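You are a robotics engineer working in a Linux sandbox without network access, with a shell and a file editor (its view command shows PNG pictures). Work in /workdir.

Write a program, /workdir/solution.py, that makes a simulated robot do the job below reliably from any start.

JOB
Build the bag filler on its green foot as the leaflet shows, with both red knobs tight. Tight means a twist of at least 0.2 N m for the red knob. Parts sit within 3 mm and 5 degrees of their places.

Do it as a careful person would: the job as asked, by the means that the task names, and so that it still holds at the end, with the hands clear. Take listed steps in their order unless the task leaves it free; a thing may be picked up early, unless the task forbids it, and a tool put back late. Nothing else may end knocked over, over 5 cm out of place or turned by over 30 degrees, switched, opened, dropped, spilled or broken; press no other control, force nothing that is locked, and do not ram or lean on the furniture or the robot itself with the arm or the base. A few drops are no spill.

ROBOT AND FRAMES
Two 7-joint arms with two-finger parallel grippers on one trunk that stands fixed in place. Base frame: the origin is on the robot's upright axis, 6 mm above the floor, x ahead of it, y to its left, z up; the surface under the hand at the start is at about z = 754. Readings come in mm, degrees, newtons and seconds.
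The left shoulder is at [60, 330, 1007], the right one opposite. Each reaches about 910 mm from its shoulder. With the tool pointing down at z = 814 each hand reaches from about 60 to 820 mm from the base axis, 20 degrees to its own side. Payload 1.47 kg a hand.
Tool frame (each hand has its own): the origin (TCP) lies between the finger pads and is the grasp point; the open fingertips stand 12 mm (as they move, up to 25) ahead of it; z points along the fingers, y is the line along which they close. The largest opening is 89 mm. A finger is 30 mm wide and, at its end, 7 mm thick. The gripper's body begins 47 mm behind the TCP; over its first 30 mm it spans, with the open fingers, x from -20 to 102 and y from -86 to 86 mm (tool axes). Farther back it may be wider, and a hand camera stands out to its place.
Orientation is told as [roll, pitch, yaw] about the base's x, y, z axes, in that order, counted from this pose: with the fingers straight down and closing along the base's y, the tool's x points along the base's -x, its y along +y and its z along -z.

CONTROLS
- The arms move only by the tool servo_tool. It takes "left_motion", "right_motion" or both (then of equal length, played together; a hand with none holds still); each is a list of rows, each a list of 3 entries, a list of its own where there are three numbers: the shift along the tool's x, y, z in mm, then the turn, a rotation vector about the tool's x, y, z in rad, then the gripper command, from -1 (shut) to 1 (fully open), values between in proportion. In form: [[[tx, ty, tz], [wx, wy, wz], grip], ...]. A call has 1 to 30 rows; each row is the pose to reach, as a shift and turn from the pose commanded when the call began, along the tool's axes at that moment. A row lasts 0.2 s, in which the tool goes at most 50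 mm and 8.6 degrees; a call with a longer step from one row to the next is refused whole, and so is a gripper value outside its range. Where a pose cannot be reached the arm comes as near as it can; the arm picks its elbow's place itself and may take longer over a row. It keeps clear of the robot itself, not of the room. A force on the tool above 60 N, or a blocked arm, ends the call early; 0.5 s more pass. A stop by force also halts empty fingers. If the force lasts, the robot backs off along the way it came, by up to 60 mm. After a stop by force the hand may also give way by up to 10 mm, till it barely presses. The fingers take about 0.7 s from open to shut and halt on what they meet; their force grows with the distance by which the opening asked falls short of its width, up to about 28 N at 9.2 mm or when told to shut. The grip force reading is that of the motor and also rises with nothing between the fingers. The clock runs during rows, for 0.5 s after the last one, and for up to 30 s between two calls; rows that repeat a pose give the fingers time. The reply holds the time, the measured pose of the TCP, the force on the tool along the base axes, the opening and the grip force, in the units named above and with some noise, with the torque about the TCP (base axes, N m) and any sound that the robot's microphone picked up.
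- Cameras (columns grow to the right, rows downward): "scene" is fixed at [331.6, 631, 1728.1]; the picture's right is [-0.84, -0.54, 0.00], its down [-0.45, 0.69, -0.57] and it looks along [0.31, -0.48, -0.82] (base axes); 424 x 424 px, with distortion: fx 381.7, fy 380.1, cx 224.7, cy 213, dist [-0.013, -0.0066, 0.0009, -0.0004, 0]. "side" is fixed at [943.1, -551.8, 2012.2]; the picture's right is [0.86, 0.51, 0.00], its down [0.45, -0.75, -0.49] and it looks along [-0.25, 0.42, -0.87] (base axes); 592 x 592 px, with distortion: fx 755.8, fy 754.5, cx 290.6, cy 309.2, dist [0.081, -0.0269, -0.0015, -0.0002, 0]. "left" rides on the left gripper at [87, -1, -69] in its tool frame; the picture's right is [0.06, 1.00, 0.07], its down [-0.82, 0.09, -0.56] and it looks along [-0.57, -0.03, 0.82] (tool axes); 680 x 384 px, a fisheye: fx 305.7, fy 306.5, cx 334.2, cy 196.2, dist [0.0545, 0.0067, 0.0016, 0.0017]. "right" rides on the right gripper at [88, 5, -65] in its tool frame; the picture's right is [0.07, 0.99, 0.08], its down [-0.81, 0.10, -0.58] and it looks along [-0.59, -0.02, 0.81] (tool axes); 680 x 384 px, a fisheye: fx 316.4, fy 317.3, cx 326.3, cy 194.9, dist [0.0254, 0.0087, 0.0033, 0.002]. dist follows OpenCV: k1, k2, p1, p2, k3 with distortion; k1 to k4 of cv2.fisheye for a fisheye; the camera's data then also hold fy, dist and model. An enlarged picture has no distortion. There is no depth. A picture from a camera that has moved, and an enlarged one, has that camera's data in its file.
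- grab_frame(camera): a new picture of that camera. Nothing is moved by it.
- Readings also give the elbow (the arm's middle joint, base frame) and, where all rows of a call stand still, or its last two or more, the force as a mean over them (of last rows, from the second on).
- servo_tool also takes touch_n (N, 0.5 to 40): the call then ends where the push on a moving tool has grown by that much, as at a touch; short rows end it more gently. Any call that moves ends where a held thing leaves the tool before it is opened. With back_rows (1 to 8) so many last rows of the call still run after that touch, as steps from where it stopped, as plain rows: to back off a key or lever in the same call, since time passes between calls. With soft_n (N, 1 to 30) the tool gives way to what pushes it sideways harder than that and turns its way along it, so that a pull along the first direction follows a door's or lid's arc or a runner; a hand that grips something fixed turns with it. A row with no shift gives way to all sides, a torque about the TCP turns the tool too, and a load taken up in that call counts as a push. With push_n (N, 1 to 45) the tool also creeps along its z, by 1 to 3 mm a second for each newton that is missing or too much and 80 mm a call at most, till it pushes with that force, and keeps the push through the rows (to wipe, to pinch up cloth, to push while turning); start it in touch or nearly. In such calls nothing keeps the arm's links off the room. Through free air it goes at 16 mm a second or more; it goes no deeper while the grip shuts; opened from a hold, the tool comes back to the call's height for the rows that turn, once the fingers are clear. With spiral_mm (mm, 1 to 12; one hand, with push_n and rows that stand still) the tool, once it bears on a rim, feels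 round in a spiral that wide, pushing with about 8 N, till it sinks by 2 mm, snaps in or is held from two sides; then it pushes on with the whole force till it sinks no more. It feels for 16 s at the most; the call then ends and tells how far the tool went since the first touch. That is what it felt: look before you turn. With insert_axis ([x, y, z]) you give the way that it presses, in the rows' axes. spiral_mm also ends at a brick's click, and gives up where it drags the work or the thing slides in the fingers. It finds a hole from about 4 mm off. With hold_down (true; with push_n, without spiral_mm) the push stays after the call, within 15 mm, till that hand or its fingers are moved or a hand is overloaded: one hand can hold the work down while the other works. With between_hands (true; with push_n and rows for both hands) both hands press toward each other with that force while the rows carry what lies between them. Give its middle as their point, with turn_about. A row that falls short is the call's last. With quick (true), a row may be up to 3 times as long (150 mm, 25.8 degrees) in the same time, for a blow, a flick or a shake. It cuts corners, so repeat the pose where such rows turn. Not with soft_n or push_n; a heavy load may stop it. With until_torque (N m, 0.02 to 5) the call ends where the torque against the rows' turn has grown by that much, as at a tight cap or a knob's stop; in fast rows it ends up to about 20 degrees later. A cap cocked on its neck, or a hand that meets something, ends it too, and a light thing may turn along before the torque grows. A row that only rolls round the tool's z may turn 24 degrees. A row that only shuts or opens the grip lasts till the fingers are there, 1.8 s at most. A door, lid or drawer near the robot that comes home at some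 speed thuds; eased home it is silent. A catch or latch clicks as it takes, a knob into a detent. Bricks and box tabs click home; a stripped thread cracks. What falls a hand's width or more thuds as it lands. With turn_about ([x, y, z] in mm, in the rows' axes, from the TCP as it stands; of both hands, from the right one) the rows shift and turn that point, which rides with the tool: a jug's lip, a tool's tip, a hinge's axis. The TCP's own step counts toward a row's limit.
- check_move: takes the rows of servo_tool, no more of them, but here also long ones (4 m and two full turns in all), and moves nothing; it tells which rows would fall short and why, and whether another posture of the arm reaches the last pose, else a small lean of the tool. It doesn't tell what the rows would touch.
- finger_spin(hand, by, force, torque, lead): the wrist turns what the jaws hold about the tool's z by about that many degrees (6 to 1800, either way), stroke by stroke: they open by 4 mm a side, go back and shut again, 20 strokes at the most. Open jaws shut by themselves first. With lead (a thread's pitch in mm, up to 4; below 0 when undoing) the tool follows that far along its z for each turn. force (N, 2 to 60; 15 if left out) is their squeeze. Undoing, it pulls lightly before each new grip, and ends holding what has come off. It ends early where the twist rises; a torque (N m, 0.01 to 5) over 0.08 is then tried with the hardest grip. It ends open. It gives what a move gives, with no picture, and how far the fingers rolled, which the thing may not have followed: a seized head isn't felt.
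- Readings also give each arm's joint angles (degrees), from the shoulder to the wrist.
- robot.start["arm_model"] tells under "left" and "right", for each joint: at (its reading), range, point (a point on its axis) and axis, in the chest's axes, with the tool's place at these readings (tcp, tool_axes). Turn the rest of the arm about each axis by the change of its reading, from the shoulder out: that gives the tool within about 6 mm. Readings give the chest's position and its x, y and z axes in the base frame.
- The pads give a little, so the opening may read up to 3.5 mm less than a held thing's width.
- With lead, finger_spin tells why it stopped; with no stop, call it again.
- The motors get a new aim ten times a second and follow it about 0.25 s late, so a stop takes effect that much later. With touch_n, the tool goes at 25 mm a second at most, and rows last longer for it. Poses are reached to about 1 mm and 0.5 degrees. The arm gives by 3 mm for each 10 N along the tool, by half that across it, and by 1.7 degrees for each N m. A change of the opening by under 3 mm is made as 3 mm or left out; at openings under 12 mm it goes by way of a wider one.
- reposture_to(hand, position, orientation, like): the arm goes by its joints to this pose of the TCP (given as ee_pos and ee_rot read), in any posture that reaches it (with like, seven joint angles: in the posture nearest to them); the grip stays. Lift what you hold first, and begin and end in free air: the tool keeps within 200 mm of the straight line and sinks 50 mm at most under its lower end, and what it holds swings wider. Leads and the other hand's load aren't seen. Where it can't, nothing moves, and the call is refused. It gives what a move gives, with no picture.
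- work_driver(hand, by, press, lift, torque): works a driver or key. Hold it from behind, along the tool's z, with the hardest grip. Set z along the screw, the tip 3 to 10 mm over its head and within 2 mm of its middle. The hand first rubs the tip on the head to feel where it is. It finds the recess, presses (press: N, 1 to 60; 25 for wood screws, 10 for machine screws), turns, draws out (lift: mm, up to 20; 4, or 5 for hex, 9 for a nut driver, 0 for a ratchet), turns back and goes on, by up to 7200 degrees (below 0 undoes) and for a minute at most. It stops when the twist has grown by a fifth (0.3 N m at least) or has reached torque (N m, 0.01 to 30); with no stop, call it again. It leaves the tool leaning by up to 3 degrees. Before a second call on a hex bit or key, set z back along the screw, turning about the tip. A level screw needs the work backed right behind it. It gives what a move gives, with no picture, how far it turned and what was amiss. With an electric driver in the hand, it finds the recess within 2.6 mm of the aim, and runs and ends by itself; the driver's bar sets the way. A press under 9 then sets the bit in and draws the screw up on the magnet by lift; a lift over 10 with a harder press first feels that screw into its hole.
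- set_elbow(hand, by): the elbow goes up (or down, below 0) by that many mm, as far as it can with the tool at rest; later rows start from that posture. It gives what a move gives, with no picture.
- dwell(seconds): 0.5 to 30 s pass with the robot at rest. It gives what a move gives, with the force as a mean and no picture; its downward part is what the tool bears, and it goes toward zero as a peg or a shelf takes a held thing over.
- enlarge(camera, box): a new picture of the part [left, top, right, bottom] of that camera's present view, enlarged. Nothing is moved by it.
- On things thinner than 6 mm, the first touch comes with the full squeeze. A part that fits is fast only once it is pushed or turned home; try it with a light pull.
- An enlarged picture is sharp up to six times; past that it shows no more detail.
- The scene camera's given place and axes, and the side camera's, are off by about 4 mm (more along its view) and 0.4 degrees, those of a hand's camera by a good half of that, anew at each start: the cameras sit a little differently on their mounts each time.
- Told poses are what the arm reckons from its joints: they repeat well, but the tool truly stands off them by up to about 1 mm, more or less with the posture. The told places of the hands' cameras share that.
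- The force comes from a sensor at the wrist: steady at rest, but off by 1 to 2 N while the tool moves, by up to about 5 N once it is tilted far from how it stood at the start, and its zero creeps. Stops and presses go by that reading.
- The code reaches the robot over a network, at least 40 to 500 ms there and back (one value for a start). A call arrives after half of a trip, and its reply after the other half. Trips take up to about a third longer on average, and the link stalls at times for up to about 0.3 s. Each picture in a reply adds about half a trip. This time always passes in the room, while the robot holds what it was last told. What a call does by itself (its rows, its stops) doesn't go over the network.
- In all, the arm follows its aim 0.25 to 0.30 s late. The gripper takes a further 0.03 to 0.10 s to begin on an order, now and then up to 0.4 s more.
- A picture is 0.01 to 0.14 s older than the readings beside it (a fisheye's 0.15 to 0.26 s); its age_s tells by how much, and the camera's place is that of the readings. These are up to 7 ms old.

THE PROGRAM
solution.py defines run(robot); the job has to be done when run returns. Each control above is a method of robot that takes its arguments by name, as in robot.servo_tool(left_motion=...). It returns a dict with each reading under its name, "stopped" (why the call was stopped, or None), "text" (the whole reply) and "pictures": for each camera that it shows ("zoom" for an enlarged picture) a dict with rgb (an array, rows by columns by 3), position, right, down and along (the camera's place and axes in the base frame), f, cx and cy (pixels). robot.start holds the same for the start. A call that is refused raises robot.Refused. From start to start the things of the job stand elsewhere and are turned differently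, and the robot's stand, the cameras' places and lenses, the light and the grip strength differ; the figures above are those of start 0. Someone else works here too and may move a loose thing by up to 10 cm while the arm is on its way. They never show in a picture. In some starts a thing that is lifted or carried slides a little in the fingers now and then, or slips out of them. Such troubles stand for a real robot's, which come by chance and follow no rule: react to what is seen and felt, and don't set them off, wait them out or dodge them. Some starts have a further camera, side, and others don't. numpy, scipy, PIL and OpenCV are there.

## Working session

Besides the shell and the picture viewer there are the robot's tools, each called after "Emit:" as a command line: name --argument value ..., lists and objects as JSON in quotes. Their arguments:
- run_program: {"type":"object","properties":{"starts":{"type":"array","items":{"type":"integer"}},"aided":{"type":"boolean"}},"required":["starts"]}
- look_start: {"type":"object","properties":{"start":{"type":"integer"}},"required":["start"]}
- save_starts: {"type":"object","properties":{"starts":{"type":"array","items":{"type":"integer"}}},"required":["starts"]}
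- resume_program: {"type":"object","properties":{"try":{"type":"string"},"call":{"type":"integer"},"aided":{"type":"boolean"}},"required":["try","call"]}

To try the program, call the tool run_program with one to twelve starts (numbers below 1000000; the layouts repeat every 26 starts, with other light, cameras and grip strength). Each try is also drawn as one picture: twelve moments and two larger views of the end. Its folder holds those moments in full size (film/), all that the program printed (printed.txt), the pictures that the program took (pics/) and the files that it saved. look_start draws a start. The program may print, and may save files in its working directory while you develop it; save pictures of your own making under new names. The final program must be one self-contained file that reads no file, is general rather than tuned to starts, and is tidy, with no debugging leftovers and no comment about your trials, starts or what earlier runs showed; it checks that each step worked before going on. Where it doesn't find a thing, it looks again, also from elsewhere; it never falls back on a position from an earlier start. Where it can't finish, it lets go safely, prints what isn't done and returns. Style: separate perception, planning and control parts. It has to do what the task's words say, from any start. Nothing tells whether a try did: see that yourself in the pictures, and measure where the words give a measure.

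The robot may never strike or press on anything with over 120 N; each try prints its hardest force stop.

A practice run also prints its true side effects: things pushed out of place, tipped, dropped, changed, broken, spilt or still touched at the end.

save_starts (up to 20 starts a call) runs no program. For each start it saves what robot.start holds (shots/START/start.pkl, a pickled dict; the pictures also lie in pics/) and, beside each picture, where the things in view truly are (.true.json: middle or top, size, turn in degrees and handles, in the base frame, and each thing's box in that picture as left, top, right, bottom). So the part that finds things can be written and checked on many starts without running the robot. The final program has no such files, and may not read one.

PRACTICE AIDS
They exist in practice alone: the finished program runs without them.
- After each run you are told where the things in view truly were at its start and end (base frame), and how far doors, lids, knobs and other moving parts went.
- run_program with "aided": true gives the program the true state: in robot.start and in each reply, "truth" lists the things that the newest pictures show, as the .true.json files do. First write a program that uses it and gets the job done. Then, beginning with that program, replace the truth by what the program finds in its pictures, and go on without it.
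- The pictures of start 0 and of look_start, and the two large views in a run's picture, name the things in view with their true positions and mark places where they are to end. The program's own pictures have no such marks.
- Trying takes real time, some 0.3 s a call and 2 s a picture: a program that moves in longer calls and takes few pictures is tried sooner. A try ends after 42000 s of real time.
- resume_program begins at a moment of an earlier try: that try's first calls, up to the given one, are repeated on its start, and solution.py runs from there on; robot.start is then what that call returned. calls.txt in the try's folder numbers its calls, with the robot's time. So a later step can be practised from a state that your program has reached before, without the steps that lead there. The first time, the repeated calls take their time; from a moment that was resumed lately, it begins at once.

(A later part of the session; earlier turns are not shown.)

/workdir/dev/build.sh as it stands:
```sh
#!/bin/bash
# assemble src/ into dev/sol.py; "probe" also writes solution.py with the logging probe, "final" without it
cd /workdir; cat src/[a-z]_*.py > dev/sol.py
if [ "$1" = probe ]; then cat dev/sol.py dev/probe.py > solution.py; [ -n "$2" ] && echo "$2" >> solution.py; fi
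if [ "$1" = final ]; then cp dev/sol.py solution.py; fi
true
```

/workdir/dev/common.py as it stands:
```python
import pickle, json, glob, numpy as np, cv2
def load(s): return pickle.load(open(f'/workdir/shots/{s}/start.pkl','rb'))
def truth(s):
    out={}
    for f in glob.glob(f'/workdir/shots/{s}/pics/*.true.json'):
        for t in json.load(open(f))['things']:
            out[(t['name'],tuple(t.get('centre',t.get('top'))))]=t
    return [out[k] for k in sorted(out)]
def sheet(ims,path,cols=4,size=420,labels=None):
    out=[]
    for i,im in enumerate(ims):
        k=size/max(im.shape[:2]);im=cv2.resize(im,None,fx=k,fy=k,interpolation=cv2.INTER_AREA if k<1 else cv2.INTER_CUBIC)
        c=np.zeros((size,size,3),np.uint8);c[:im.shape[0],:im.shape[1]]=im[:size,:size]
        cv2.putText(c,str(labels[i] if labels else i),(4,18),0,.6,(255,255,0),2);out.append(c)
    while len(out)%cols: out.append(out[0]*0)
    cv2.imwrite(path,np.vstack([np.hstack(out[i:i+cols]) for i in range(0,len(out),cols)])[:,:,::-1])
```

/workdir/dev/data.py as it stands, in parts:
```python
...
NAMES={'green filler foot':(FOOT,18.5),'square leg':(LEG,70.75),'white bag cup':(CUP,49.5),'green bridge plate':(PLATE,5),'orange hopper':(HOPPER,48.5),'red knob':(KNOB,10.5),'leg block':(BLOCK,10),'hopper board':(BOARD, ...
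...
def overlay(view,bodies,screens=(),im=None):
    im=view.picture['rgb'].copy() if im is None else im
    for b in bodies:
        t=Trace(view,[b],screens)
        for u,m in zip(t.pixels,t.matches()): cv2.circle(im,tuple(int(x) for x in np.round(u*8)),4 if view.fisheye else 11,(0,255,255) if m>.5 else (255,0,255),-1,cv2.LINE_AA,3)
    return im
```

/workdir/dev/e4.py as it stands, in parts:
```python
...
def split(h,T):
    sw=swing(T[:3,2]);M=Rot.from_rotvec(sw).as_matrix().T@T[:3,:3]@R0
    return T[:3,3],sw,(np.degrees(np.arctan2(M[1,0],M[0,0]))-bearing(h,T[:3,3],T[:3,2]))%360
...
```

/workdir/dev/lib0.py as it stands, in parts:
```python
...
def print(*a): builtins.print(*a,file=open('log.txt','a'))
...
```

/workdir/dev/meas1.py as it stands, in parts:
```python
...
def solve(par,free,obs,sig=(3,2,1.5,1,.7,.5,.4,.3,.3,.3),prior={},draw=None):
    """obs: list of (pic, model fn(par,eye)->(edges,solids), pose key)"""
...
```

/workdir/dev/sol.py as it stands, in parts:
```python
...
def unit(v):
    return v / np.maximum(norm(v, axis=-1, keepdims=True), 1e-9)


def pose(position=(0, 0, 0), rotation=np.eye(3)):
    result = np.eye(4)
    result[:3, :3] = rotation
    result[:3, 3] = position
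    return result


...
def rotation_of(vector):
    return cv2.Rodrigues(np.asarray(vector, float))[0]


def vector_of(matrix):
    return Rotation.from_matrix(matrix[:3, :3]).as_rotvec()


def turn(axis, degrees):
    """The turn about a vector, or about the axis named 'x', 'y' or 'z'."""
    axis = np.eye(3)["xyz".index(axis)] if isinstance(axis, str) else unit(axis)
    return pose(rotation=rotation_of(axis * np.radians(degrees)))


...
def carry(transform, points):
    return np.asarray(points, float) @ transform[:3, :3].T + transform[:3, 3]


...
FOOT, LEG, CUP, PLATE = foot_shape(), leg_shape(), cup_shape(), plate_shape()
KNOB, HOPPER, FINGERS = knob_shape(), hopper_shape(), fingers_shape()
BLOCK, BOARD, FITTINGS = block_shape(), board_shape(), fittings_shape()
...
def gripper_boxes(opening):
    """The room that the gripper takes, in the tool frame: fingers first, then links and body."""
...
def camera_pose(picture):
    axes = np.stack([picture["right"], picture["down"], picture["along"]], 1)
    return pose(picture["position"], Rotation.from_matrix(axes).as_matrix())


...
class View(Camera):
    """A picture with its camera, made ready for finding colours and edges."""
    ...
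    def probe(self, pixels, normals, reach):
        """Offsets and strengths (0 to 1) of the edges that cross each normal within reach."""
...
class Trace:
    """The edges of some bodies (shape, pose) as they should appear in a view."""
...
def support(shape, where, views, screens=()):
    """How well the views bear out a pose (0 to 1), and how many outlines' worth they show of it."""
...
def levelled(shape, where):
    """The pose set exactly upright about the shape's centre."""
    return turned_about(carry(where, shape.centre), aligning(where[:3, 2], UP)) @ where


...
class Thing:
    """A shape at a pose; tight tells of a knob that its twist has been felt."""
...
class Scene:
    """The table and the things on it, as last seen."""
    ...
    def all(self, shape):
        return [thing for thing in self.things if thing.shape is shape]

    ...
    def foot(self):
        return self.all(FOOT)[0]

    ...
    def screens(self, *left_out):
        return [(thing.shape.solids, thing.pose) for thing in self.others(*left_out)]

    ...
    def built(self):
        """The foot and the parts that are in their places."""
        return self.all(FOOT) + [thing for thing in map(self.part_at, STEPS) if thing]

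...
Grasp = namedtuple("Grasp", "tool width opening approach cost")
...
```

```bash
cd /workdir && cat > dev/rep.py <<'EOF'
from data import *
SH={s.name:s for s in (FOOT,LEG,CUP,PLATE,KNOB,HOPPER,BLOCK,BOARD,FITTINGS)}
CZ={v[0]:(k,v[1]) for k,v in NAMES.items()}
class Run:
    def __init__(s,name):
        s.d=glob.glob('/workdir/runs/'+name+'*')[0] if '_' not in name else '/workdir/runs/'+name
        s.rec,s.meta=pickle.load(open(s.d+'/rec.pkl','rb'))
        s.files=sorted([f for f in glob.glob(s.d+'/pics/*.png') if not os.path.basename(f).startswith('000_')],key=lambda f:int(os.path.basename(f).split('_')[0]))
    def pic(s,i): return dict(s.meta[i],rgb=cv2.imread(s.files[i])[:,:,::-1].copy())
    def view(s,e):
        if isinstance(e,int): e=s.meta[e]['view']
        v=View(s.pic(e[1]),e[2],e[3],[(gripper_boxes(e[4]),e[5])]);v.id=e[1];v.tool=e[5];v.opening=e[4];return v
    def state(s,n):
        e=s.rec[n];sc=Scene();sc.table,sc.edge,sc.bare_spots=e['table'],e['edge'],e['spots']
        for nm,p,t in e['things']: th=Thing(SH[nm],p);th.tight=t;sc.things.append(th)
        def dec(x): return sc.things[x[1]] if x[0]=='thing' else s.view(x) if x[0]=='view' else [dec(v) for v in x[1]] if x[0]=='list' else Grasp(*x[1]) if x[0]=='grasp' else x[1]
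        return sc,[dec(x) for x in e['a']],e
    def truth(s,i,shape,near):
        n,cz=CZ[shape];T=[t for t in s.meta[i]['truth'] if t['name']==n]
        return min(T,key=lambda t:norm(carry(near,[0,0,cz])-t['centre'])) if T else None
    def err(s,i,shape,p):
        t=s.truth(i,shape,p);return carry(p,[0,0,CZ[shape][1]])-t['centre'] if t else None
EOF
cat > dev/w1.py <<'EOF'
from rep import *
R=Run('010');ims=[];lab=[]
for n in (1,10):
    sc,a,e=R.state(n)
    after=[(SH[nm],p) for nm,p,t in e['after']]
    b=[x for x,t in zip(after,sc.things) if t in sc.built()]
    for v in a[0]:
        print(n,v.id,v.picture['rgb'].shape,v.focal,norm(v.eye-sc.foot.centre),v.eye)
        ims.append(overlay(v,b));lab.append(v.id)
print(R.meta[29]['truth'][0]); print({k:v for k,v in R.meta[29].items() if k not in('truth','view')})
sheet(ims,'z.jpg',2,760,lab)
EOF
cd dev && ./build.sh && python w1.py
```

```text
1 28 (680, 680, 3) [547.3 547.3] 262.8093794729442 [ 632.74   60.26 1009.99]
1 29 (680, 680, 3) [561.4 561.4] 263.0375857547781 [ 535.91  -86.26 1010.18]
10 39 (680, 680, 3) [657.2 657.2] 333.35927524141715 [ 544.86  -56.42 1085.89]
10 40 (680, 680, 3) [623.3 623.3] 333.45212206443654 [ 588.45  124.71 1085.68]
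{'name': 'green filler foot', 'centre': [557.0, 5.0, 771.0], 'size': [210.0, 110.0, 37.0], 'yaw': -29.0, 'tilt': 0, 'foot_top_z': [753.0, 790.0]}
{'position': array([ 534.8,  -84.9, 1010.1]), 'right': array([-0.98,  0.21,  0.05]), 'down': array([0.2 , 0.79, 0.58]), 'along': array([ 0.08,  0.58, -0.81]), 'f': 561.4, 'cx': 379.9, 'cy': 442.8, 'age_s': 0.193, 'id': 29}
```

View /workdir/dev/z.jpg

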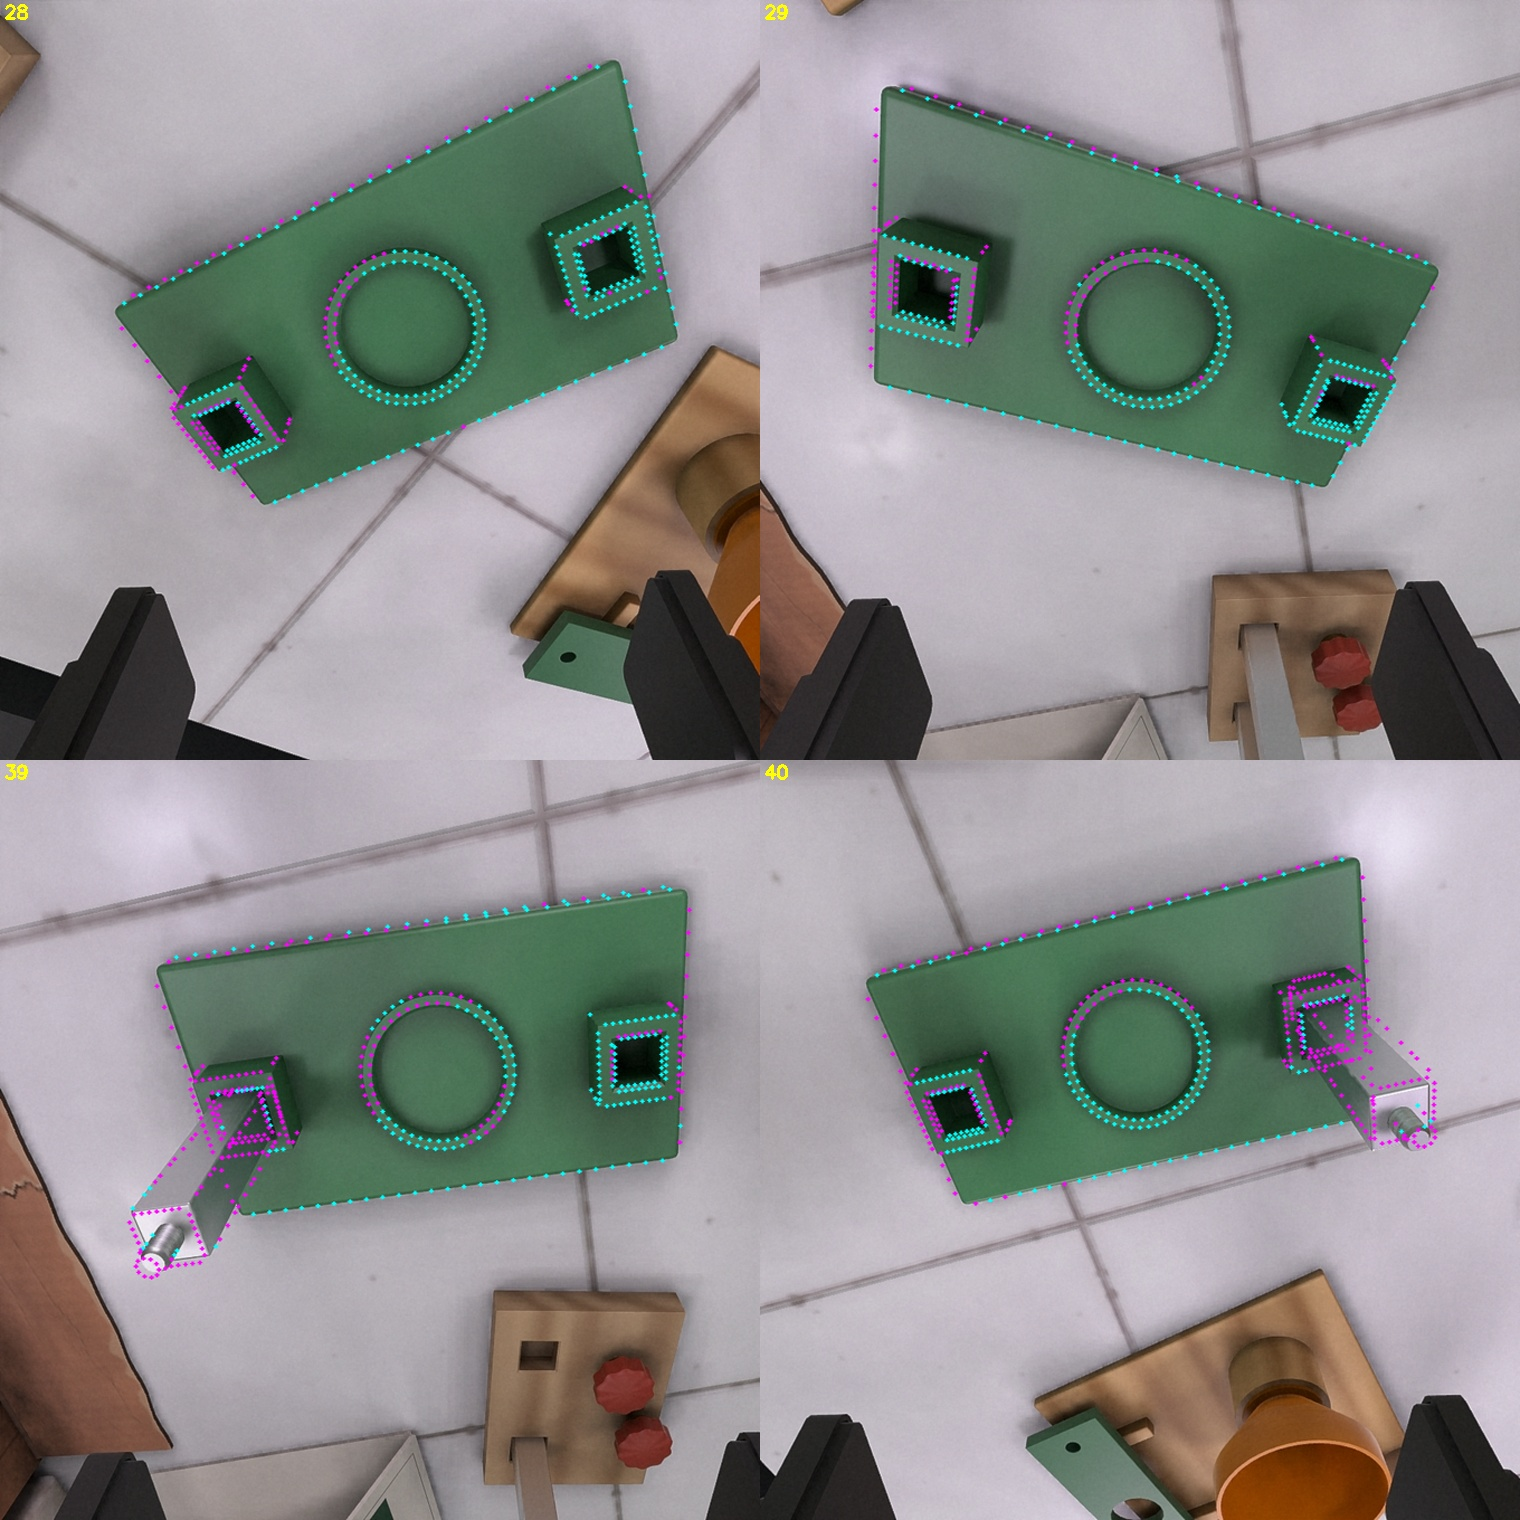

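```bash
cd /workdir/dev && cat > w2.py <<'EOF'
from rep import *
R=Run('010');ims=[];lab=[]
for n in (6,7,9):
    sc,a,e=R.state(n)
    th,v,tool,g=a
    i=sc.things.index(th)
    if n==6: H=inv(tool)@th.pose
    for p in (tool@H,e['after'][i][1]):
        ims.append(overlay(v,[(th.shape,p)],sc.screens(th)));lab.append(v.id)
        print(n,support(th.shape,p,[v],sc.screens(th)),(inv(tool)@p)[:3,3],np.degrees(vector_of(inv(H)@inv(tool)@p)),R.err(v.id,th.shape,p))
sheet(ims[::2]+ims[1::2],'z.jpg',3,600,lab[::2]*2)
EOF
python w2.py; sed -n '/#63 > pick/,/#84/p' ../runs/010_start13/log.txt | cut -c1-230
```

```text
6 (np.float64(0.7012772216763647), 1.0) [  0.11  -0.   113.16] [0. 0. 0.] [-0.25 -0.22  1.09]
6 (np.float64(0.8890890741310203), 0.891566265060241) [ -1.25   0.3  116.14] [ 0.36  0.98 -0.03] [ 0.4   2.27 -1.9 ]
7 (np.float64(0.5354044321332719), 1.0) [  0.11  -0.   113.16] [-0.  0.  0.] [-0.49 -0.63  1.59]
7 (np.float64(0.8295604609947423), 1.0) [ -1.62   0.28 116.  ] [ 0.23  0.97 -0.11] [-0.33  2.34 -1.21]
9 (np.float64(0.6520749816236521), 0.8452380952380952) [  0.11  -0.   113.16] [ 0. -0.  0.] [ 0.03 -0.47  1.19]
9 (np.float64(0.8955307574637645), 0.8452380952380952) [ -6.38   0.84 116.64] [ 0.47 -0.86 -0.11] [ 0.06  5.03 -2.2 ]
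129s #63 > pick left leg cost 0.0 lean 0 at [ -0.    0.  113.3] open 44 relay False 
131s #64     . servo_ l 2  [541.3, 189.4, 961.2] [-0.2, 0.0, -126.3] F [-0.2, 0.4, -0.2] [-0.07, -0.03, 0.01] w 44.5 J [ 1. 64. 70.]  
136s #65     . servo_ l 20  [540.8, 190.2, 980.4] [-0.1, 0.0, 95.6] F [-0.3, 0.3, -0.5] [-0.04, -0.03, 0.01] w 44.5 J [ -0.  66. -68.]  
138s #66     . servo_ l 5  [541.2, 190.2, 950.1] [-0.1, 0.0, 78.8] F [-0.3, 0.2, 0.0] [-0.03, -0.04, 0.01] w 44.5 J [ -0.  62. -85.]  
138s #67   =refit[5] pic35 0.91 0s leg@[541.  190.1 830.6] tilt 0.0 err [-0.  -0.9  0.6] (0) moved 0.1 0.0
142s #68     . servo_ l 14 {'touch_n': 5} [540.6, 190.3, 887.3] [0.0, 0.0, 78.3] F [-0.3, 0.2, -0.3] [-0.03, -0.04, 0.01] w 44.5 J [ -1.  52. -85.]  
143s #69     . servo_ l 4 {'touch_n': 5} [540.9, 190.0, 877.2] [0.0, 0.0, 78.3] F [-0.1, 0.3, -0.3] [-0.04, -0.01, 0.01] w 44.5 J [ -1.  50. -85.]  
145s #70     . servo_ l 2 {'touch_n': 5} [541.0, 190.2, 873.0] [0.0, 0.0, 78.8] F [0.0, 0.1, -0.3] [-0.01, 0.02, 0.0] w 44.5 J [ -1.  50. -84.]  
146s #71     . servo_ l 2  [541.2, 190.1, 873.2] [-0.1, 0.0, 78.8] F [0.2, 0.0, -0.3] [-0.03, -0.02, 0.0] w 17.9 J [ -1.  50. -84.]  
150s #72     . servo_ l 13 {'touch_n': 12} [541.7, 189.9, 928.5] [-0.1, 0.0, 78.8] F [-0.3, 0.3, -1.9] [-0.05, -0.04, 0.02] w 17.9 J [ -0.  58. -85.]  
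150s #73   =refit_held[6] pic36 0.89 0s leg@[542.4 192.3 883.1] tilt 1.0 err [ 0.4  2.3 -1.9] (0) moved 3.9 1.0
150s #73 > insert left leg
150s #73 > aim left leg
154s #74     . servo_ l 13  [641.7, 26.8, 927.0] [0.3, -0.9, 86.9] F [-0.1, 0.3, -1.9] [-0.05, -0.01, 0.0] w 17.9 J [ -2.  75. -64.]  
154s #75   =refit_held[7] pic37 0.89 0s leg@[641.7  30.3 881.8] tilt 0.5 err [-0.3  2.3 -1.2] (1) moved 0.4 0.2
154s #75   =refit_built[8] pic37 0.78 0s foot@[562.6  34.6 772.2] tilt 0.3 err [-0.4 -0.4  1.2] (0) moved 0.5 0.0
154s #75 > lower left  
156s #76     . servo_ l 4 {'touch_n': 4} [642.8, 27.1, 916.3] [0.3, -0.9, 86.9] F [-0.3, 0.5, -1.7] [-0.07, -0.03, 0.01] w 17.9 J [ -2.  73. -64.]  
157s #77     . servo_ l 3 {'touch_n': 4} [642.8, 27.0, 911.3] [-0.4, -0.8, 87.4] F [-0.2, 0.4, -1.9] [-0.06, -0.03, 0.01] w 17.9 J [ -2.  71. -64.]  
158s #78     . servo_ l 2 {'touch_n': 4} [642.8, 27.0, 909.3] [0.3, -0.9, 87.0] F [-0.4, 0.4, -1.9] [-0.07, -0.06, 0.01] w 17.9 J [ -2.  72. -64.]  
163s #79     . servo_ l 25 {'touch_n': 3.5} [642.7, 27.0, 886.6] [-0.1, -1.3, 87.0] F [-0.3, 1.2, -2.1] [0.02, -0.02, 0.0] w 17.9 J [ -3.  69. -64.] stopped in row 20 (left hand): the force on the tool changed by as much as was as
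163s #79   short 5.4
165s #80     . servo_ l 7 {'touch_n': 8} [643.0, 27.9, 879.6] [0.0, -1.0, 87.1] F [-0.1, 3.1, -0.7] [0.21, -0.03, 0.03] w 17.9 J [ -2.  68. -64.]  
165s #81   =refit_held[9] pic38 0.9 0s leg@[643.1  34.  833.8] tilt 1.9 err [ 0.1  5.  -2.2] (1) moved 2.6 1.8
167s #82     . servo_ l 2  [642.9, 27.9, 879.6] [0.0, -1.0, 87.1] F [-0.3, 3.0, -0.8] [0.21, -0.07, 0.04] w 17.9 J [ -2.  68. -64.]  
168s #83     . servo_ l 2  [642.6, 26.5, 879.6] [0.0, -1.0, 87.1] F [-0.2, 0.3, -0.1] [-0.04, -0.02, 0.02] w 43.2 J [ -2.  68. -64.]  
171s #84     . servo_ l 8  [641.8, 25.3, 956.7] [0.0, -1.0, 87.1] F [-0.3, 0.5, -0.2] [-0.08, -0.04, 0.01] w 43.2 J [ -3.  79. -64.]  
```

View /workdir/dev/z.jpg

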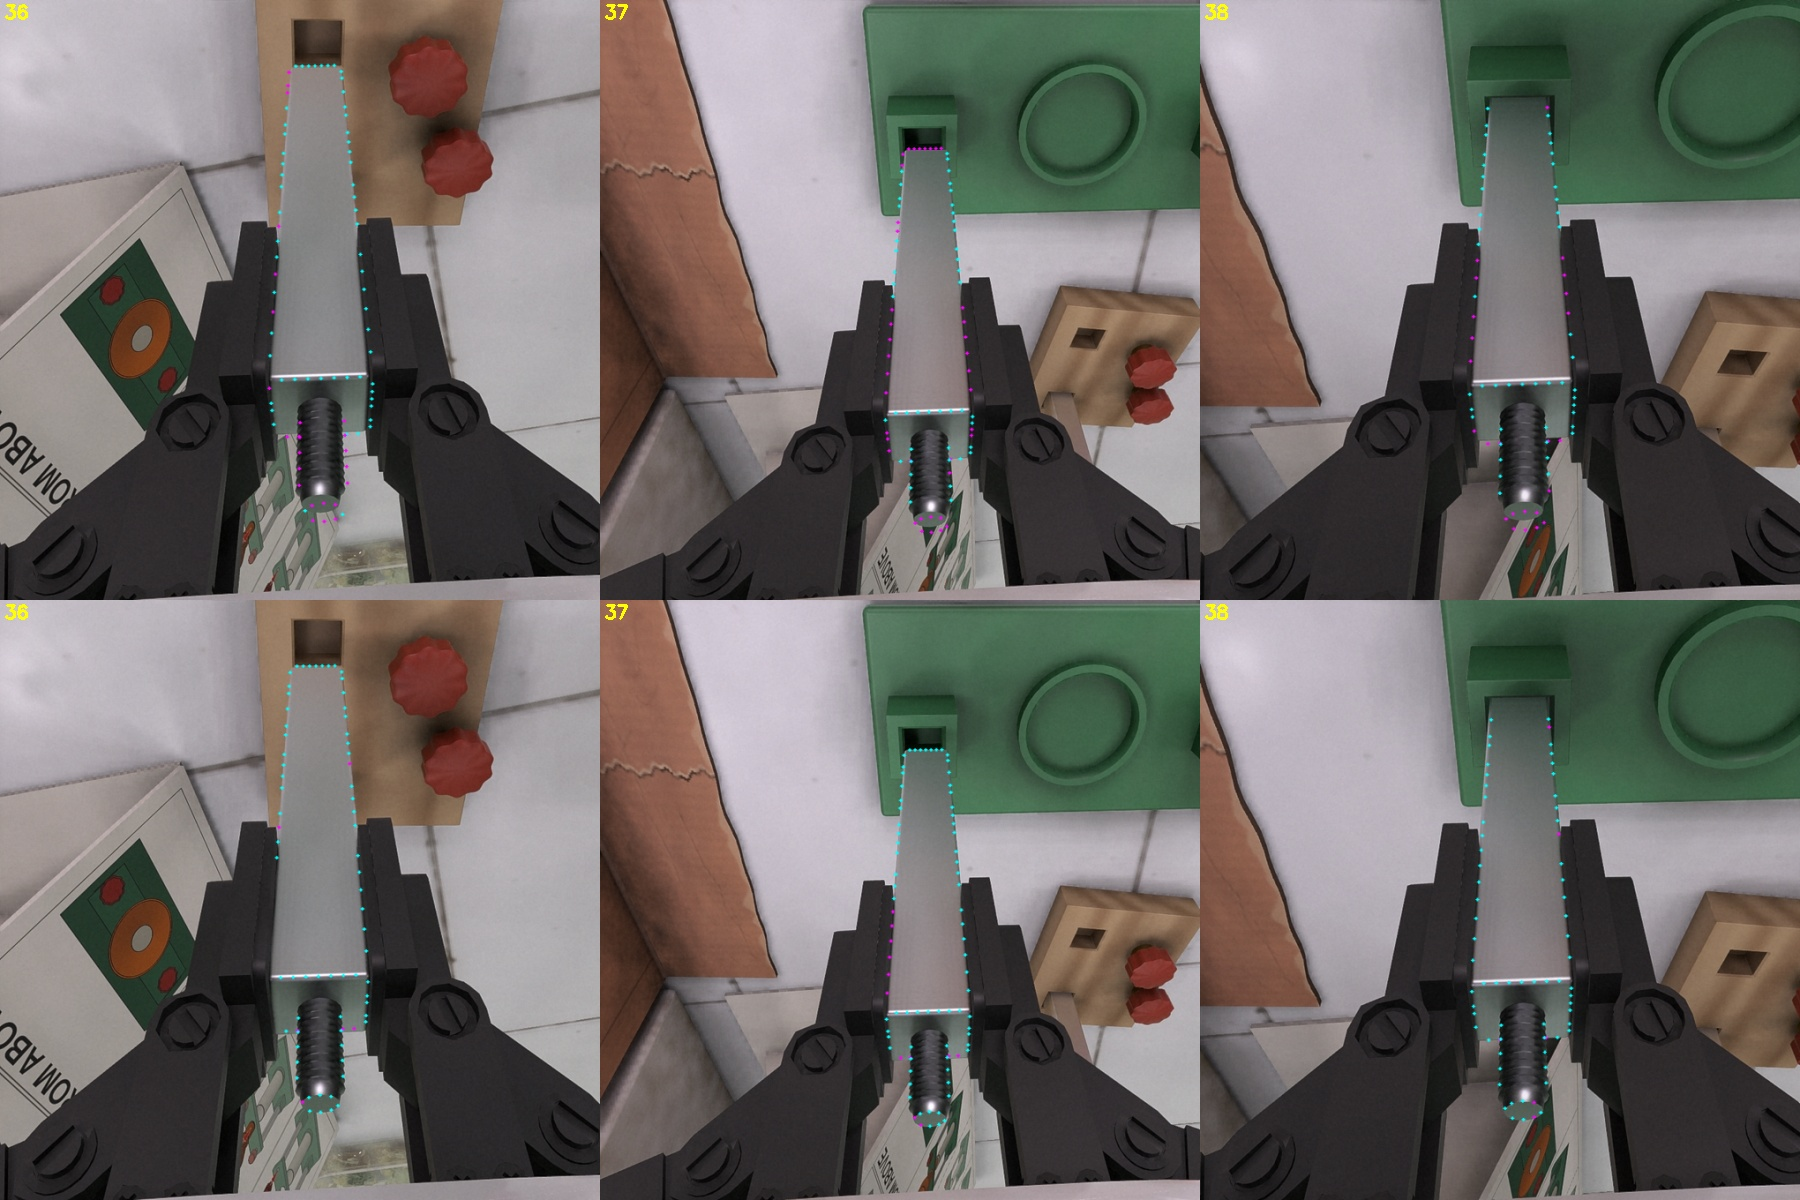

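```bash
cd /workdir/dev && cat > ba.py <<'EOF'
from rep import *
def ex(x): return pose(x[:3],rotation_of(x[3:6]))
def ba(groups,cam_free,f_free=1e-6,spread=2.0,pv=(1e-4,1e-5),verbose=True):
    """groups: [(shape,pose,freedom,views,screens)]; camera error about TCP shared; per-view jitter pv"""
    allv=[]
    for g in groups:
        for v in g[3]:
            if v not in allv: allv.append(v);v.cam0=v.camera.copy();v.f0=v.focal.copy()
    n=7+6*len(groups)+6*len(allv);x=np.zeros(n)
    sig=np.concatenate([np.r_[cam_free[:3],np.radians(cam_free[3:]),f_free]]+[np.r_[g[2][:3],np.radians(g[2][3:])] for g in groups]+[np.r_[[pv[0]]*3,[np.radians(pv[1])]*3]]*len(allv))
    def cur(k):
        g=groups[k];p=pose(carry(g[1],g[0].centre));return p@ex(x[7+6*k:13+6*k])@inv(p)@g[1]
    def setv():
        for j,v in enumerate(allv):
            o=7+6*len(groups)+6*j
            v.camera=v.tool@ex(x[o:o+6])@ex(x[:6])@inv(v.tool)@v.cam0;v.eye=v.camera[:3,3];v.focal=v.f0*(1+x[6])
    for width in [*np.geomspace(spread,.25,10),.2,.2,.2]:
        setv();A=np.diag(1/sig**2);b=-A@x
        for k,g in enumerate(groups):
            for v in g[3]:
                t=Trace(v,[(g[0],cur(k))],g[4])
                if len(t.points)<6: continue
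                s=np.clip(width*t.scale,.8,30)[:,None];o,st=v.probe(t.pixels,t.normals,int(2.5*s.max())+1)
                w=st*np.exp(-.5*(o/s)**2);tot=w.sum(1)+1e-9;tr=tot/(tot+.1)/(4*s[:,0]**2)
                J=np.zeros((len(o),n));Rt=v.tool[:3,:3]
                J[:,:6]=-np.hstack([t.gradient@Rt,np.cross(t.points-v.tool[:3,3],t.gradient)@Rt])
                J[:,6]=((t.pixels-v.middle)*t.normals).sum(1)
                oo=7+6*len(groups)+6*allv.index(v)
                if g[0] is not FINGERS: J[:,oo:oo+6]=J[:,:6]
                J[:,7+6*k:13+6*k]=np.hstack([t.gradient,np.cross(t.points-carry(cur(k),g[0].centre),t.gradient)])
                A+=J.T@(J*tr[:,None]);b+=J.T@(tr*(w*o).sum(1)/tot)
        x+=np.linalg.solve(A,b)
    setv();sd=np.sqrt(np.diag(inv(A)))
    out=[cur(k) for k in range(len(groups))]
    if verbose:
        print('cam t',x[:3],'rot',np.degrees(x[3:6]),'f%%',round(100*x[6],2),'sd',sd[:3],np.degrees(sd[3:6]),round(100*sd[6],2))
        print('   support',[[round(support(g[0],o,[v],g[4])[0],2) for v in g[3]] for g,o in zip(groups,out)])
    for v in allv: v.camera=v.cam0;v.eye=v.camera[:3,3];v.focal=v.f0
    return x,out
EOF
cat > w3.py <<'EOF'
from ba import *
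np.set_printoptions(legacy='1.25')
R=Run('010')
V={i:R.view(i) for i in (5,28,29,30,31,32,33,34,35,37,39,40)}
print('mount err',(inv(camera_pose(R.meta[28]))@V[28].camera)[:3,3], V[5].opening)
E=inv(camera_pose(R.meta[28]))@V[28].camera
V[5].camera=V[5].camera@E;V[5].eye=V[5].camera[:3,3];V[5].screens=[]
A=R.state(1)[0].foot.pose;sc=R.state(5)[0];B=levelled(FOOT,sc.foot.pose);L=R.state(5)[1][0]
fr=(3,3,3,.01,.01,2)
G=[(FOOT,A,fr,[V[i] for i in (28,29,30)],[]),(FOOT,B,fr,[V[i] for i in (31,32,39,40)],[]),(LEG,L.pose,(3,3,3,1,1,2),[V[i] for i in (33,34,35)],sc.screens(L))]
F=(FINGERS,V[5].tool,[1e-3]*6,[V[5]],[])
for nm,g,c,f in (('none',G,[1e-3]*6,1e-6),('rot',G,[1e-3]*3+[.4]*3,1e-6),('6',G,[3]*3+[.4]*3,1e-6),('6+f',G,[3]*3+[.4]*3,.01),('6+fing',G+[F],[3]*3+[.4]*3,1e-6),('6+f+fing',G+[F],[3]*3+[.4]*3,.01),('rot 2 views',[(FOOT,A,fr,[V[28],V[29]],[])],[.2]*3+[.3]*3,1e-6)):
    print(nm);x,o=ba(g,np.array(c),f)
    print('   ',[R.err(gg[3][0].id,gg[0],p) for gg,p in zip(g[:3],o)])
EOF
python w3.py
```

```text
mount err [-1.37 -0.8  -0.77] 88.8
none
cam t [ 0. -0.  0.] rot [ 0.  0. -0.] f%% -0.0 sd [0. 0. 0.] [0. 0. 0.] 0.0
   support [[0.54, 0.57, 0.8], [0.6, 0.63, 0.53, 0.32], [0.95, 0.78, 0.93]]
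    [array([ 0.17, -0.09,  0.85]), array([-0.12, -0.68,  1.34]), array([-0.03, -0.99,  0.47])]
rot
cam t [ 0.  0. -0.] rot [ 0.1   0.28 -0.09] f%% -0.0 sd [0. 0. 0.] [0.01 0.01 0.04] 0.0
   support [[0.77, 0.85, 0.72], [0.73, 0.79, 0.74, 0.71], [0.99, 0.82, 0.97]]
    [array([ 0.23, -0.12, -0.04]), array([-0.13, -0.72, -0.04]), array([ 0.16, -0.62,  0.01])]
6
cam t [ 0.7   0.07 -1.32] rot [ 0.12  0.1  -0.06] f%% -0.0 sd [0.07 0.07 1.47] [0.02 0.02 0.05] 0.0
   support [[0.77, 0.82, 0.9], [0.7, 0.82, 0.74, 0.7], [0.95, 0.86, 0.96]]
    [array([ 0.29, -0.17,  1.22]), array([-0.11, -0.72,  1.18]), array([ 0.16, -0.67,  0.59])]
6+f
cam t [ 0.05  0.08 -0.62] rot [ 0.11  0.08 -0.08] f%% -0.49 sd [0.21 0.07 1.49] [0.02 0.02 0.05] 0.16
   support [[0.78, 0.83, 0.89], [0.71, 0.82, 0.74, 0.7], [0.95, 0.85, 0.96]]
    [array([ 0.26, -0.15,  1.48]), array([-0.14, -0.71,  1.46]), array([ 0.16, -0.65,  0.84])]
6+fing
cam t [ 0.5   0.07 -0.41] rot [ 0.12  0.15 -0.02] f%% -0.0 sd [0.06 0.06 0.13] [0.02 0.02 0.05] 0.0
   support [[0.77, 0.82, 0.88], [0.71, 0.81, 0.74, 0.7], [0.99, 0.84, 0.97], [0.89]]
    [array([ 0.27, -0.13,  0.34]), array([-0.12, -0.72,  0.3 ]), array([ 0.14, -0.71, -0.1 ])]
6+f+fing
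cam t [-0.34  0.07  0.55] rot [ 0.09  0.08 -0.04] f%% -0.74 sd [0.16 0.05 0.2 ] [0.02 0.02 0.05] 0.13
   support [[0.78, 0.84, 0.88], [0.72, 0.81, 0.73, 0.71], [0.99, 0.82, 0.95], [0.98]]
    [array([ 0.26, -0.11,  0.82]), array([-0.15, -0.71,  0.81]), array([ 0.14, -0.7 ,  0.21])]
rot 2 views
cam t [ 0.22 -0.02  0.  ] rot [0.13 0.2  0.  ] f%% -0.0 sd [0.17 0.17 0.2 ] [0.06 0.06 0.3 ] 0.0
   support [[0.8, 0.85]]
    [array([ 0.33, -0.13, -0.11])]
```

```bash
cd /workdir/dev && cat >> w3.py <<'EOF'
print('-----')
x,o=ba(G+[F],np.array([3]*3+[.4]*3),1e-6)
sc,a,e=R.state(6);th,v,tool,g=a
d=o[2]@inv(R.rec[5]['after'][6][1])
v.camera=v.tool@ex(x[:6])@inv(v.tool)@v.camera;v.eye=v.camera[:3,3]
p=pose(carry(d,L.centre)-L.centre)@th.pose
t=Trace(v,[(LEG,p)]);off,st=v.probe(t.pixels,t.normals,9)
loc=carry(inv(p),t.points);gl=unit(t.gradient@p[:3,:3])
for l,gg,o_,s_,k in list(zip(loc,gl,off,st,t.scale))[::2]:
    print(l.round(1),gg.round(1),[(round(a/k,2),round(b,1)) for a,b in zip(o_,s_) if b>0])
im=overlay(v,[(LEG,p)]);sheet([im[40:340,210:510],im[330:630,210:510]],'z.jpg',2,700)
EOF
python w3.py | sed -n '/-----/,$p'
```

```text
-----
cam t [ 0.5   0.07 -0.41] rot [ 0.12  0.15 -0.02] f%% -0.0 sd [0.06 0.06 0.13] [0.02 0.02 0.05] 0.0
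   support [[0.77, 0.82, 0.88], [0.71, 0.81, 0.74, 0.7], [0.99, 0.84, 0.97], [0.89]]
[-8.9  6.6  0.1] [-0.9  0.  -0.4] [(0.33, 0.8)]
[-8.8  2.2  0.1] [-0.9 -0.  -0.4] [(0.27, 0.8)]
[-8.9 -2.2  0.1] [-0.9 -0.  -0.4] [(0.46, 0.8)]
[-8.9 -6.6  0.1] [-0.9 -0.  -0.4] [(0.63, 0.8)]
[  8.9  -4.4 124. ] [ 0.5 -0.   0.9] []
[  8.8   6.6 124. ] [0.5 0.  0.9] [(0.24, 0.8)]
[  4.4   8.9 124. ] [0.  1.  0.1] [(-0.7, 0.8), (0.34, 0.5)]
[ -2.2   8.9 124. ] [0.  1.  0.1] [(-0.66, 0.8), (0.33, 0.6)]
[ -6.6   8.8 124. ] [-0.   1.   0.1] [(-0.66, 0.8), (-0.15, 0.5), (0.32, 0.6)]
[ -8.9   4.4 124. ] [-0.6  0.  -0.8] [(-0.85, 0.6), (-0.27, 0.9), (0.23, 0.9)]
[ -8.9   0.  124. ] [-0.6  0.  -0.8] [(-0.82, 0.8), (-0.24, 0.9), (0.28, 0.9)]
[ -8.9  -4.4 124. ] [-0.6  0.  -0.8] [(-0.71, 0.7), (-0.18, 0.9), (0.3, 0.9)]
[ -6.6  -8.9 124. ] [-0.  -1.   0.2] [(-0.47, 0.8), (0.02, 0.5), (0.5, 0.6)]
[  0.   -8.9 124. ] [ 0.  -1.   0.2] [(-0.21, 0.7), (0.42, 0.4)]
[-8.9  8.9  5. ] [ 0.1 -1.   0. ] [(-1.7, 0.3), (-0.06, 0.6)]
[-8.9  8.8 19.8] [ 0.1 -1.  -0. ] [(-1.37, 0.3), (-0.49, 0.5), (0.15, 0.6)]
[-8.9  8.8 34.7] [ 0.1 -1.  -0. ] [(0.03, 0.6)]
[-8.9  8.9 49.6] [ 0.1 -1.  -0. ] [(0.01, 0.7)]
[-8.9  8.9 59.5] [ 0.1 -1.   0. ] [(-0.23, 0.8), (0.61, 0.3)]
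[-8.8  8.9 74.4] [ 0.1 -1.   0. ] [(-0.13, 0.7)]
[-8.9  8.9 84.3] [ 0.1 -1.   0. ] [(-0.15, 0.8), (0.64, 0.4)]
[-8.9  8.9 99.2] [ 0.1 -1.  -0. ] [(-0.45, 0.4), (0.59, 0.8)]
[ -8.8   8.9 109.1] [ 0.1 -1.  -0. ] [(-0.46, 0.3), (0.63, 0.8)]
[ -8.9   8.8 119. ] [ 0.1 -1.   0. ] [(-0.0, 0.3), (0.67, 0.8)]
[-8.9 -8.8 14.9] [-0.1 -1.  -0. ] [(-1.16, 0.4), (-0.29, 0.6)]
[-8.8 -8.9 29.8] [-0.1 -1.   0. ] [(-1.15, 0.4), (-0.21, 0.7)]
[-8.9 -8.8 44.6] [-0.1 -1.  -0. ] [(-0.99, 0.3), (-0.17, 0.7)]
[-8.9 -8.9 59.5] [-0.1 -1.   0. ] [(-0.96, 0.4), (-0.13, 0.7)]
[-8.9 -8.9 69.4] [-0.1 -1.  -0. ] [(-0.86, 0.5), (-0.06, 0.7)]
[-8.9 -8.8 84.3] [-0.1 -1.  -0. ] [(-0.67, 0.5), (0.31, 0.6)]
[-8.9 -8.9 94.2] [-0.1 -1.  -0. ] [(-0.53, 0.8), (0.14, 0.3), (0.62, 0.2)]
[ -8.9  -8.9 104.2] [-0.1 -1.  -0. ] [(-0.52, 0.8), (0.15, 0.3), (0.75, 0.3)]
[ -8.8  -8.9 114.1] [-0.1 -1.   0. ] [(-0.47, 0.8)]
[  3.    0.  141.5] [0.4 0.  0.9] [(-0.48, 0.8)]
[  0.9   2.9 141.5] [0.2 0.8 0.6] [(-0.55, 0.8), (1.1, 0.3)]
[ -3.   -0.  141.5] [-0.4  0.  -0.9] [(0.46, 0.9)]
[ -0.9  -2.9 141.5] [-0.3 -0.8 -0.5] [(1.07, 0.7)]
[ -0.1   3.8 126.7] [ 0. -1.  0.] [(0.17, 0.8)]
[ -0.1   3.8 132. ] [ 0. -1.  0.] [(0.25, 0.9)]
[ -0.1   3.8 137.3] [ 0. -1.  0.] [(0.26, 0.9)]
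[ -0.2  -3.8 129.3] [-0.1 -1.   0. ] [(0.23, 0.8)]
[ -0.2  -3.8 134.7] [-0.1 -1.   0. ] [(0.28, 0.9), (1.38, 0.8)]
```

View /workdir/dev/z.jpg

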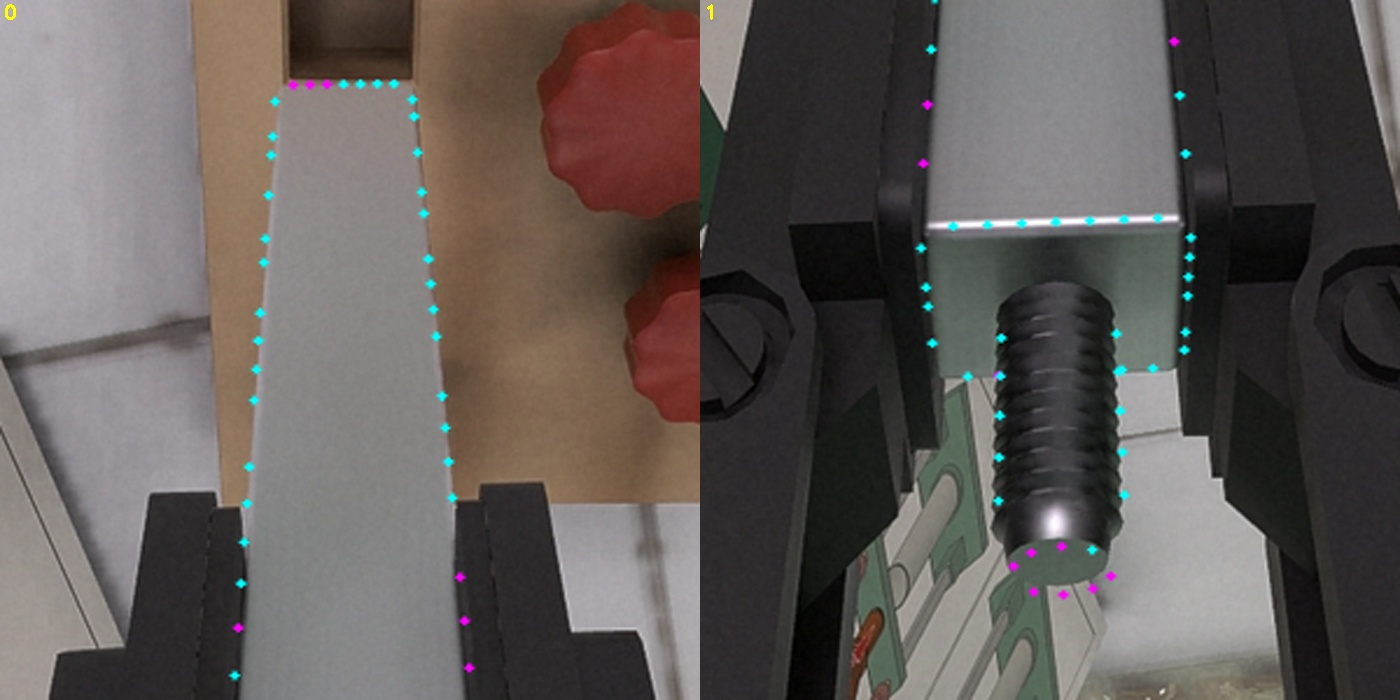

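```bash
cd /workdir/dev && cat > w4.py <<'EOF'
from rep import *
np.set_printoptions(legacy='1.25')
R=Run('010');ims=[];lab=[]
sc,a,e=R.state(1)
for i in range(8,20):
    v=R.view(i);ims.append(overlay(v,[(t.shape,t.pose) for t in sc.all(LEG)]));lab.append(i)
    print(i,[np.round(support(LEG,t.pose,[v],sc.screens(t)),2) for t in sc.all(LEG)])
sheet(ims,'z.jpg',4,450,lab)
for s in range(26):
    T=truth(s);B=[t for t in T if t['name']=='leg block']
    if not B: continue
    B=pose(B[0]['centre'])@turn('z',B[0]['yaw'])
    print(s,[(carry(inv(B),t['centre']).round(0).tolist(),t['tilt']) for t in T if t['name']=='square leg'])
EOF
python w4.py
```

```text
8 [array([0.68, 0.77]), array([0.  , 0.81])]
9 [array([0.87, 0.37]), array([0., 1.])]
10 [array([0.83, 0.77]), array([0., 0.])]
11 [array([0.72, 0.73]), array([0., 0.])]
12 [array([0.84, 0.77]), array([0., 0.])]
13 [array([0.81, 0.84]), array([0.66, 0.55])]
14 [array([0.84, 0.77]), array([0., 0.])]
15 [array([0.81, 0.84]), array([0.65, 0.58])]
16 [array([0.82, 0.77]), array([0., 0.])]
17 [array([0.8 , 0.84]), array([0.75, 0.48])]
18 [array([0.81, 0.77]), array([0., 0.])]
19 [array([0.78, 0.84]), array([0.8 , 0.46])]
0 [([-35.0, 25.0, 66.0], 0), ([35.0, 25.0, 66.0], 0)]
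1 [([-35.0, 24.0, 67.0], 0), ([35.0, 25.0, 67.0], 0)]
2 [([35.0, 25.0, 67.0], 0), ([-34.0, 25.0, 67.0], 0)]
3 [([-35.0, 25.0, 67.0], 0), ([35.0, 25.0, 67.0], 0)]
4 [([-34.0, 25.0, 67.0], 0), ([35.0, 24.0, 67.0], 0)]
5 [([-35.0, 24.0, 67.0], 0), ([35.0, 24.0, 67.0], 0)]
6 [([35.0, 25.0, 67.0], 0), ([-35.0, 25.0, 67.0], 0)]
7 [([-35.0, 26.0, 66.0], 0), ([35.0, 25.0, 66.0], 0)]
8 [([-35.0, 25.0, 67.0], 0), ([35.0, 26.0, 67.0], 0)]
9 [([-35.0, 26.0, 66.0], 0), ([35.0, 25.0, 66.0], 0)]
10 [([35.0, 25.0, 67.0], 0), ([-35.0, 24.0, 67.0], 0)]
11 [([-34.0, 25.0, 67.0], 0), ([35.0, 26.0, 67.0], 0)]
13 [([34.0, 25.0, 67.0], 0), ([-35.0, 25.0, 67.0], 0)]
14 [([-35.0, 25.0, 67.0], 0), ([35.0, 25.0, 67.0], 0)]
15 [([-35.0, 26.0, 67.0], 0), ([35.0, 26.0, 67.0], 0)]
16 [([35.0, 24.0, 67.0], 0), ([-35.0, 26.0, 67.0], 0)]
17 [([35.0, 25.0, 66.0], 0), ([-36.0, 25.0, 66.0], 0)]
18 [([36.0, 25.0, 67.0], 0), ([-35.0, 25.0, 67.0], 0)]
19 [([35.0, 25.0, 67.0], 0), ([-35.0, 25.0, 67.0], 0)]
20 [([-34.0, 25.0, 66.0], 0), ([36.0, 25.0, 66.0], 0)]
21 [([-35.0, 25.0, 67.0], 0), ([35.0, 25.0, 67.0], 0)]
23 [([-35.0, 25.0, 66.0], 0), ([34.0, 26.0, 66.0], 0)]
24 [([-35.0, 25.0, 66.0], 0), ([35.0, 25.0, 66.0], 0)]
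25 [([-35.0, 26.0, 67.0], 0), ([35.0, 26.0, 67.0], 0)]
```

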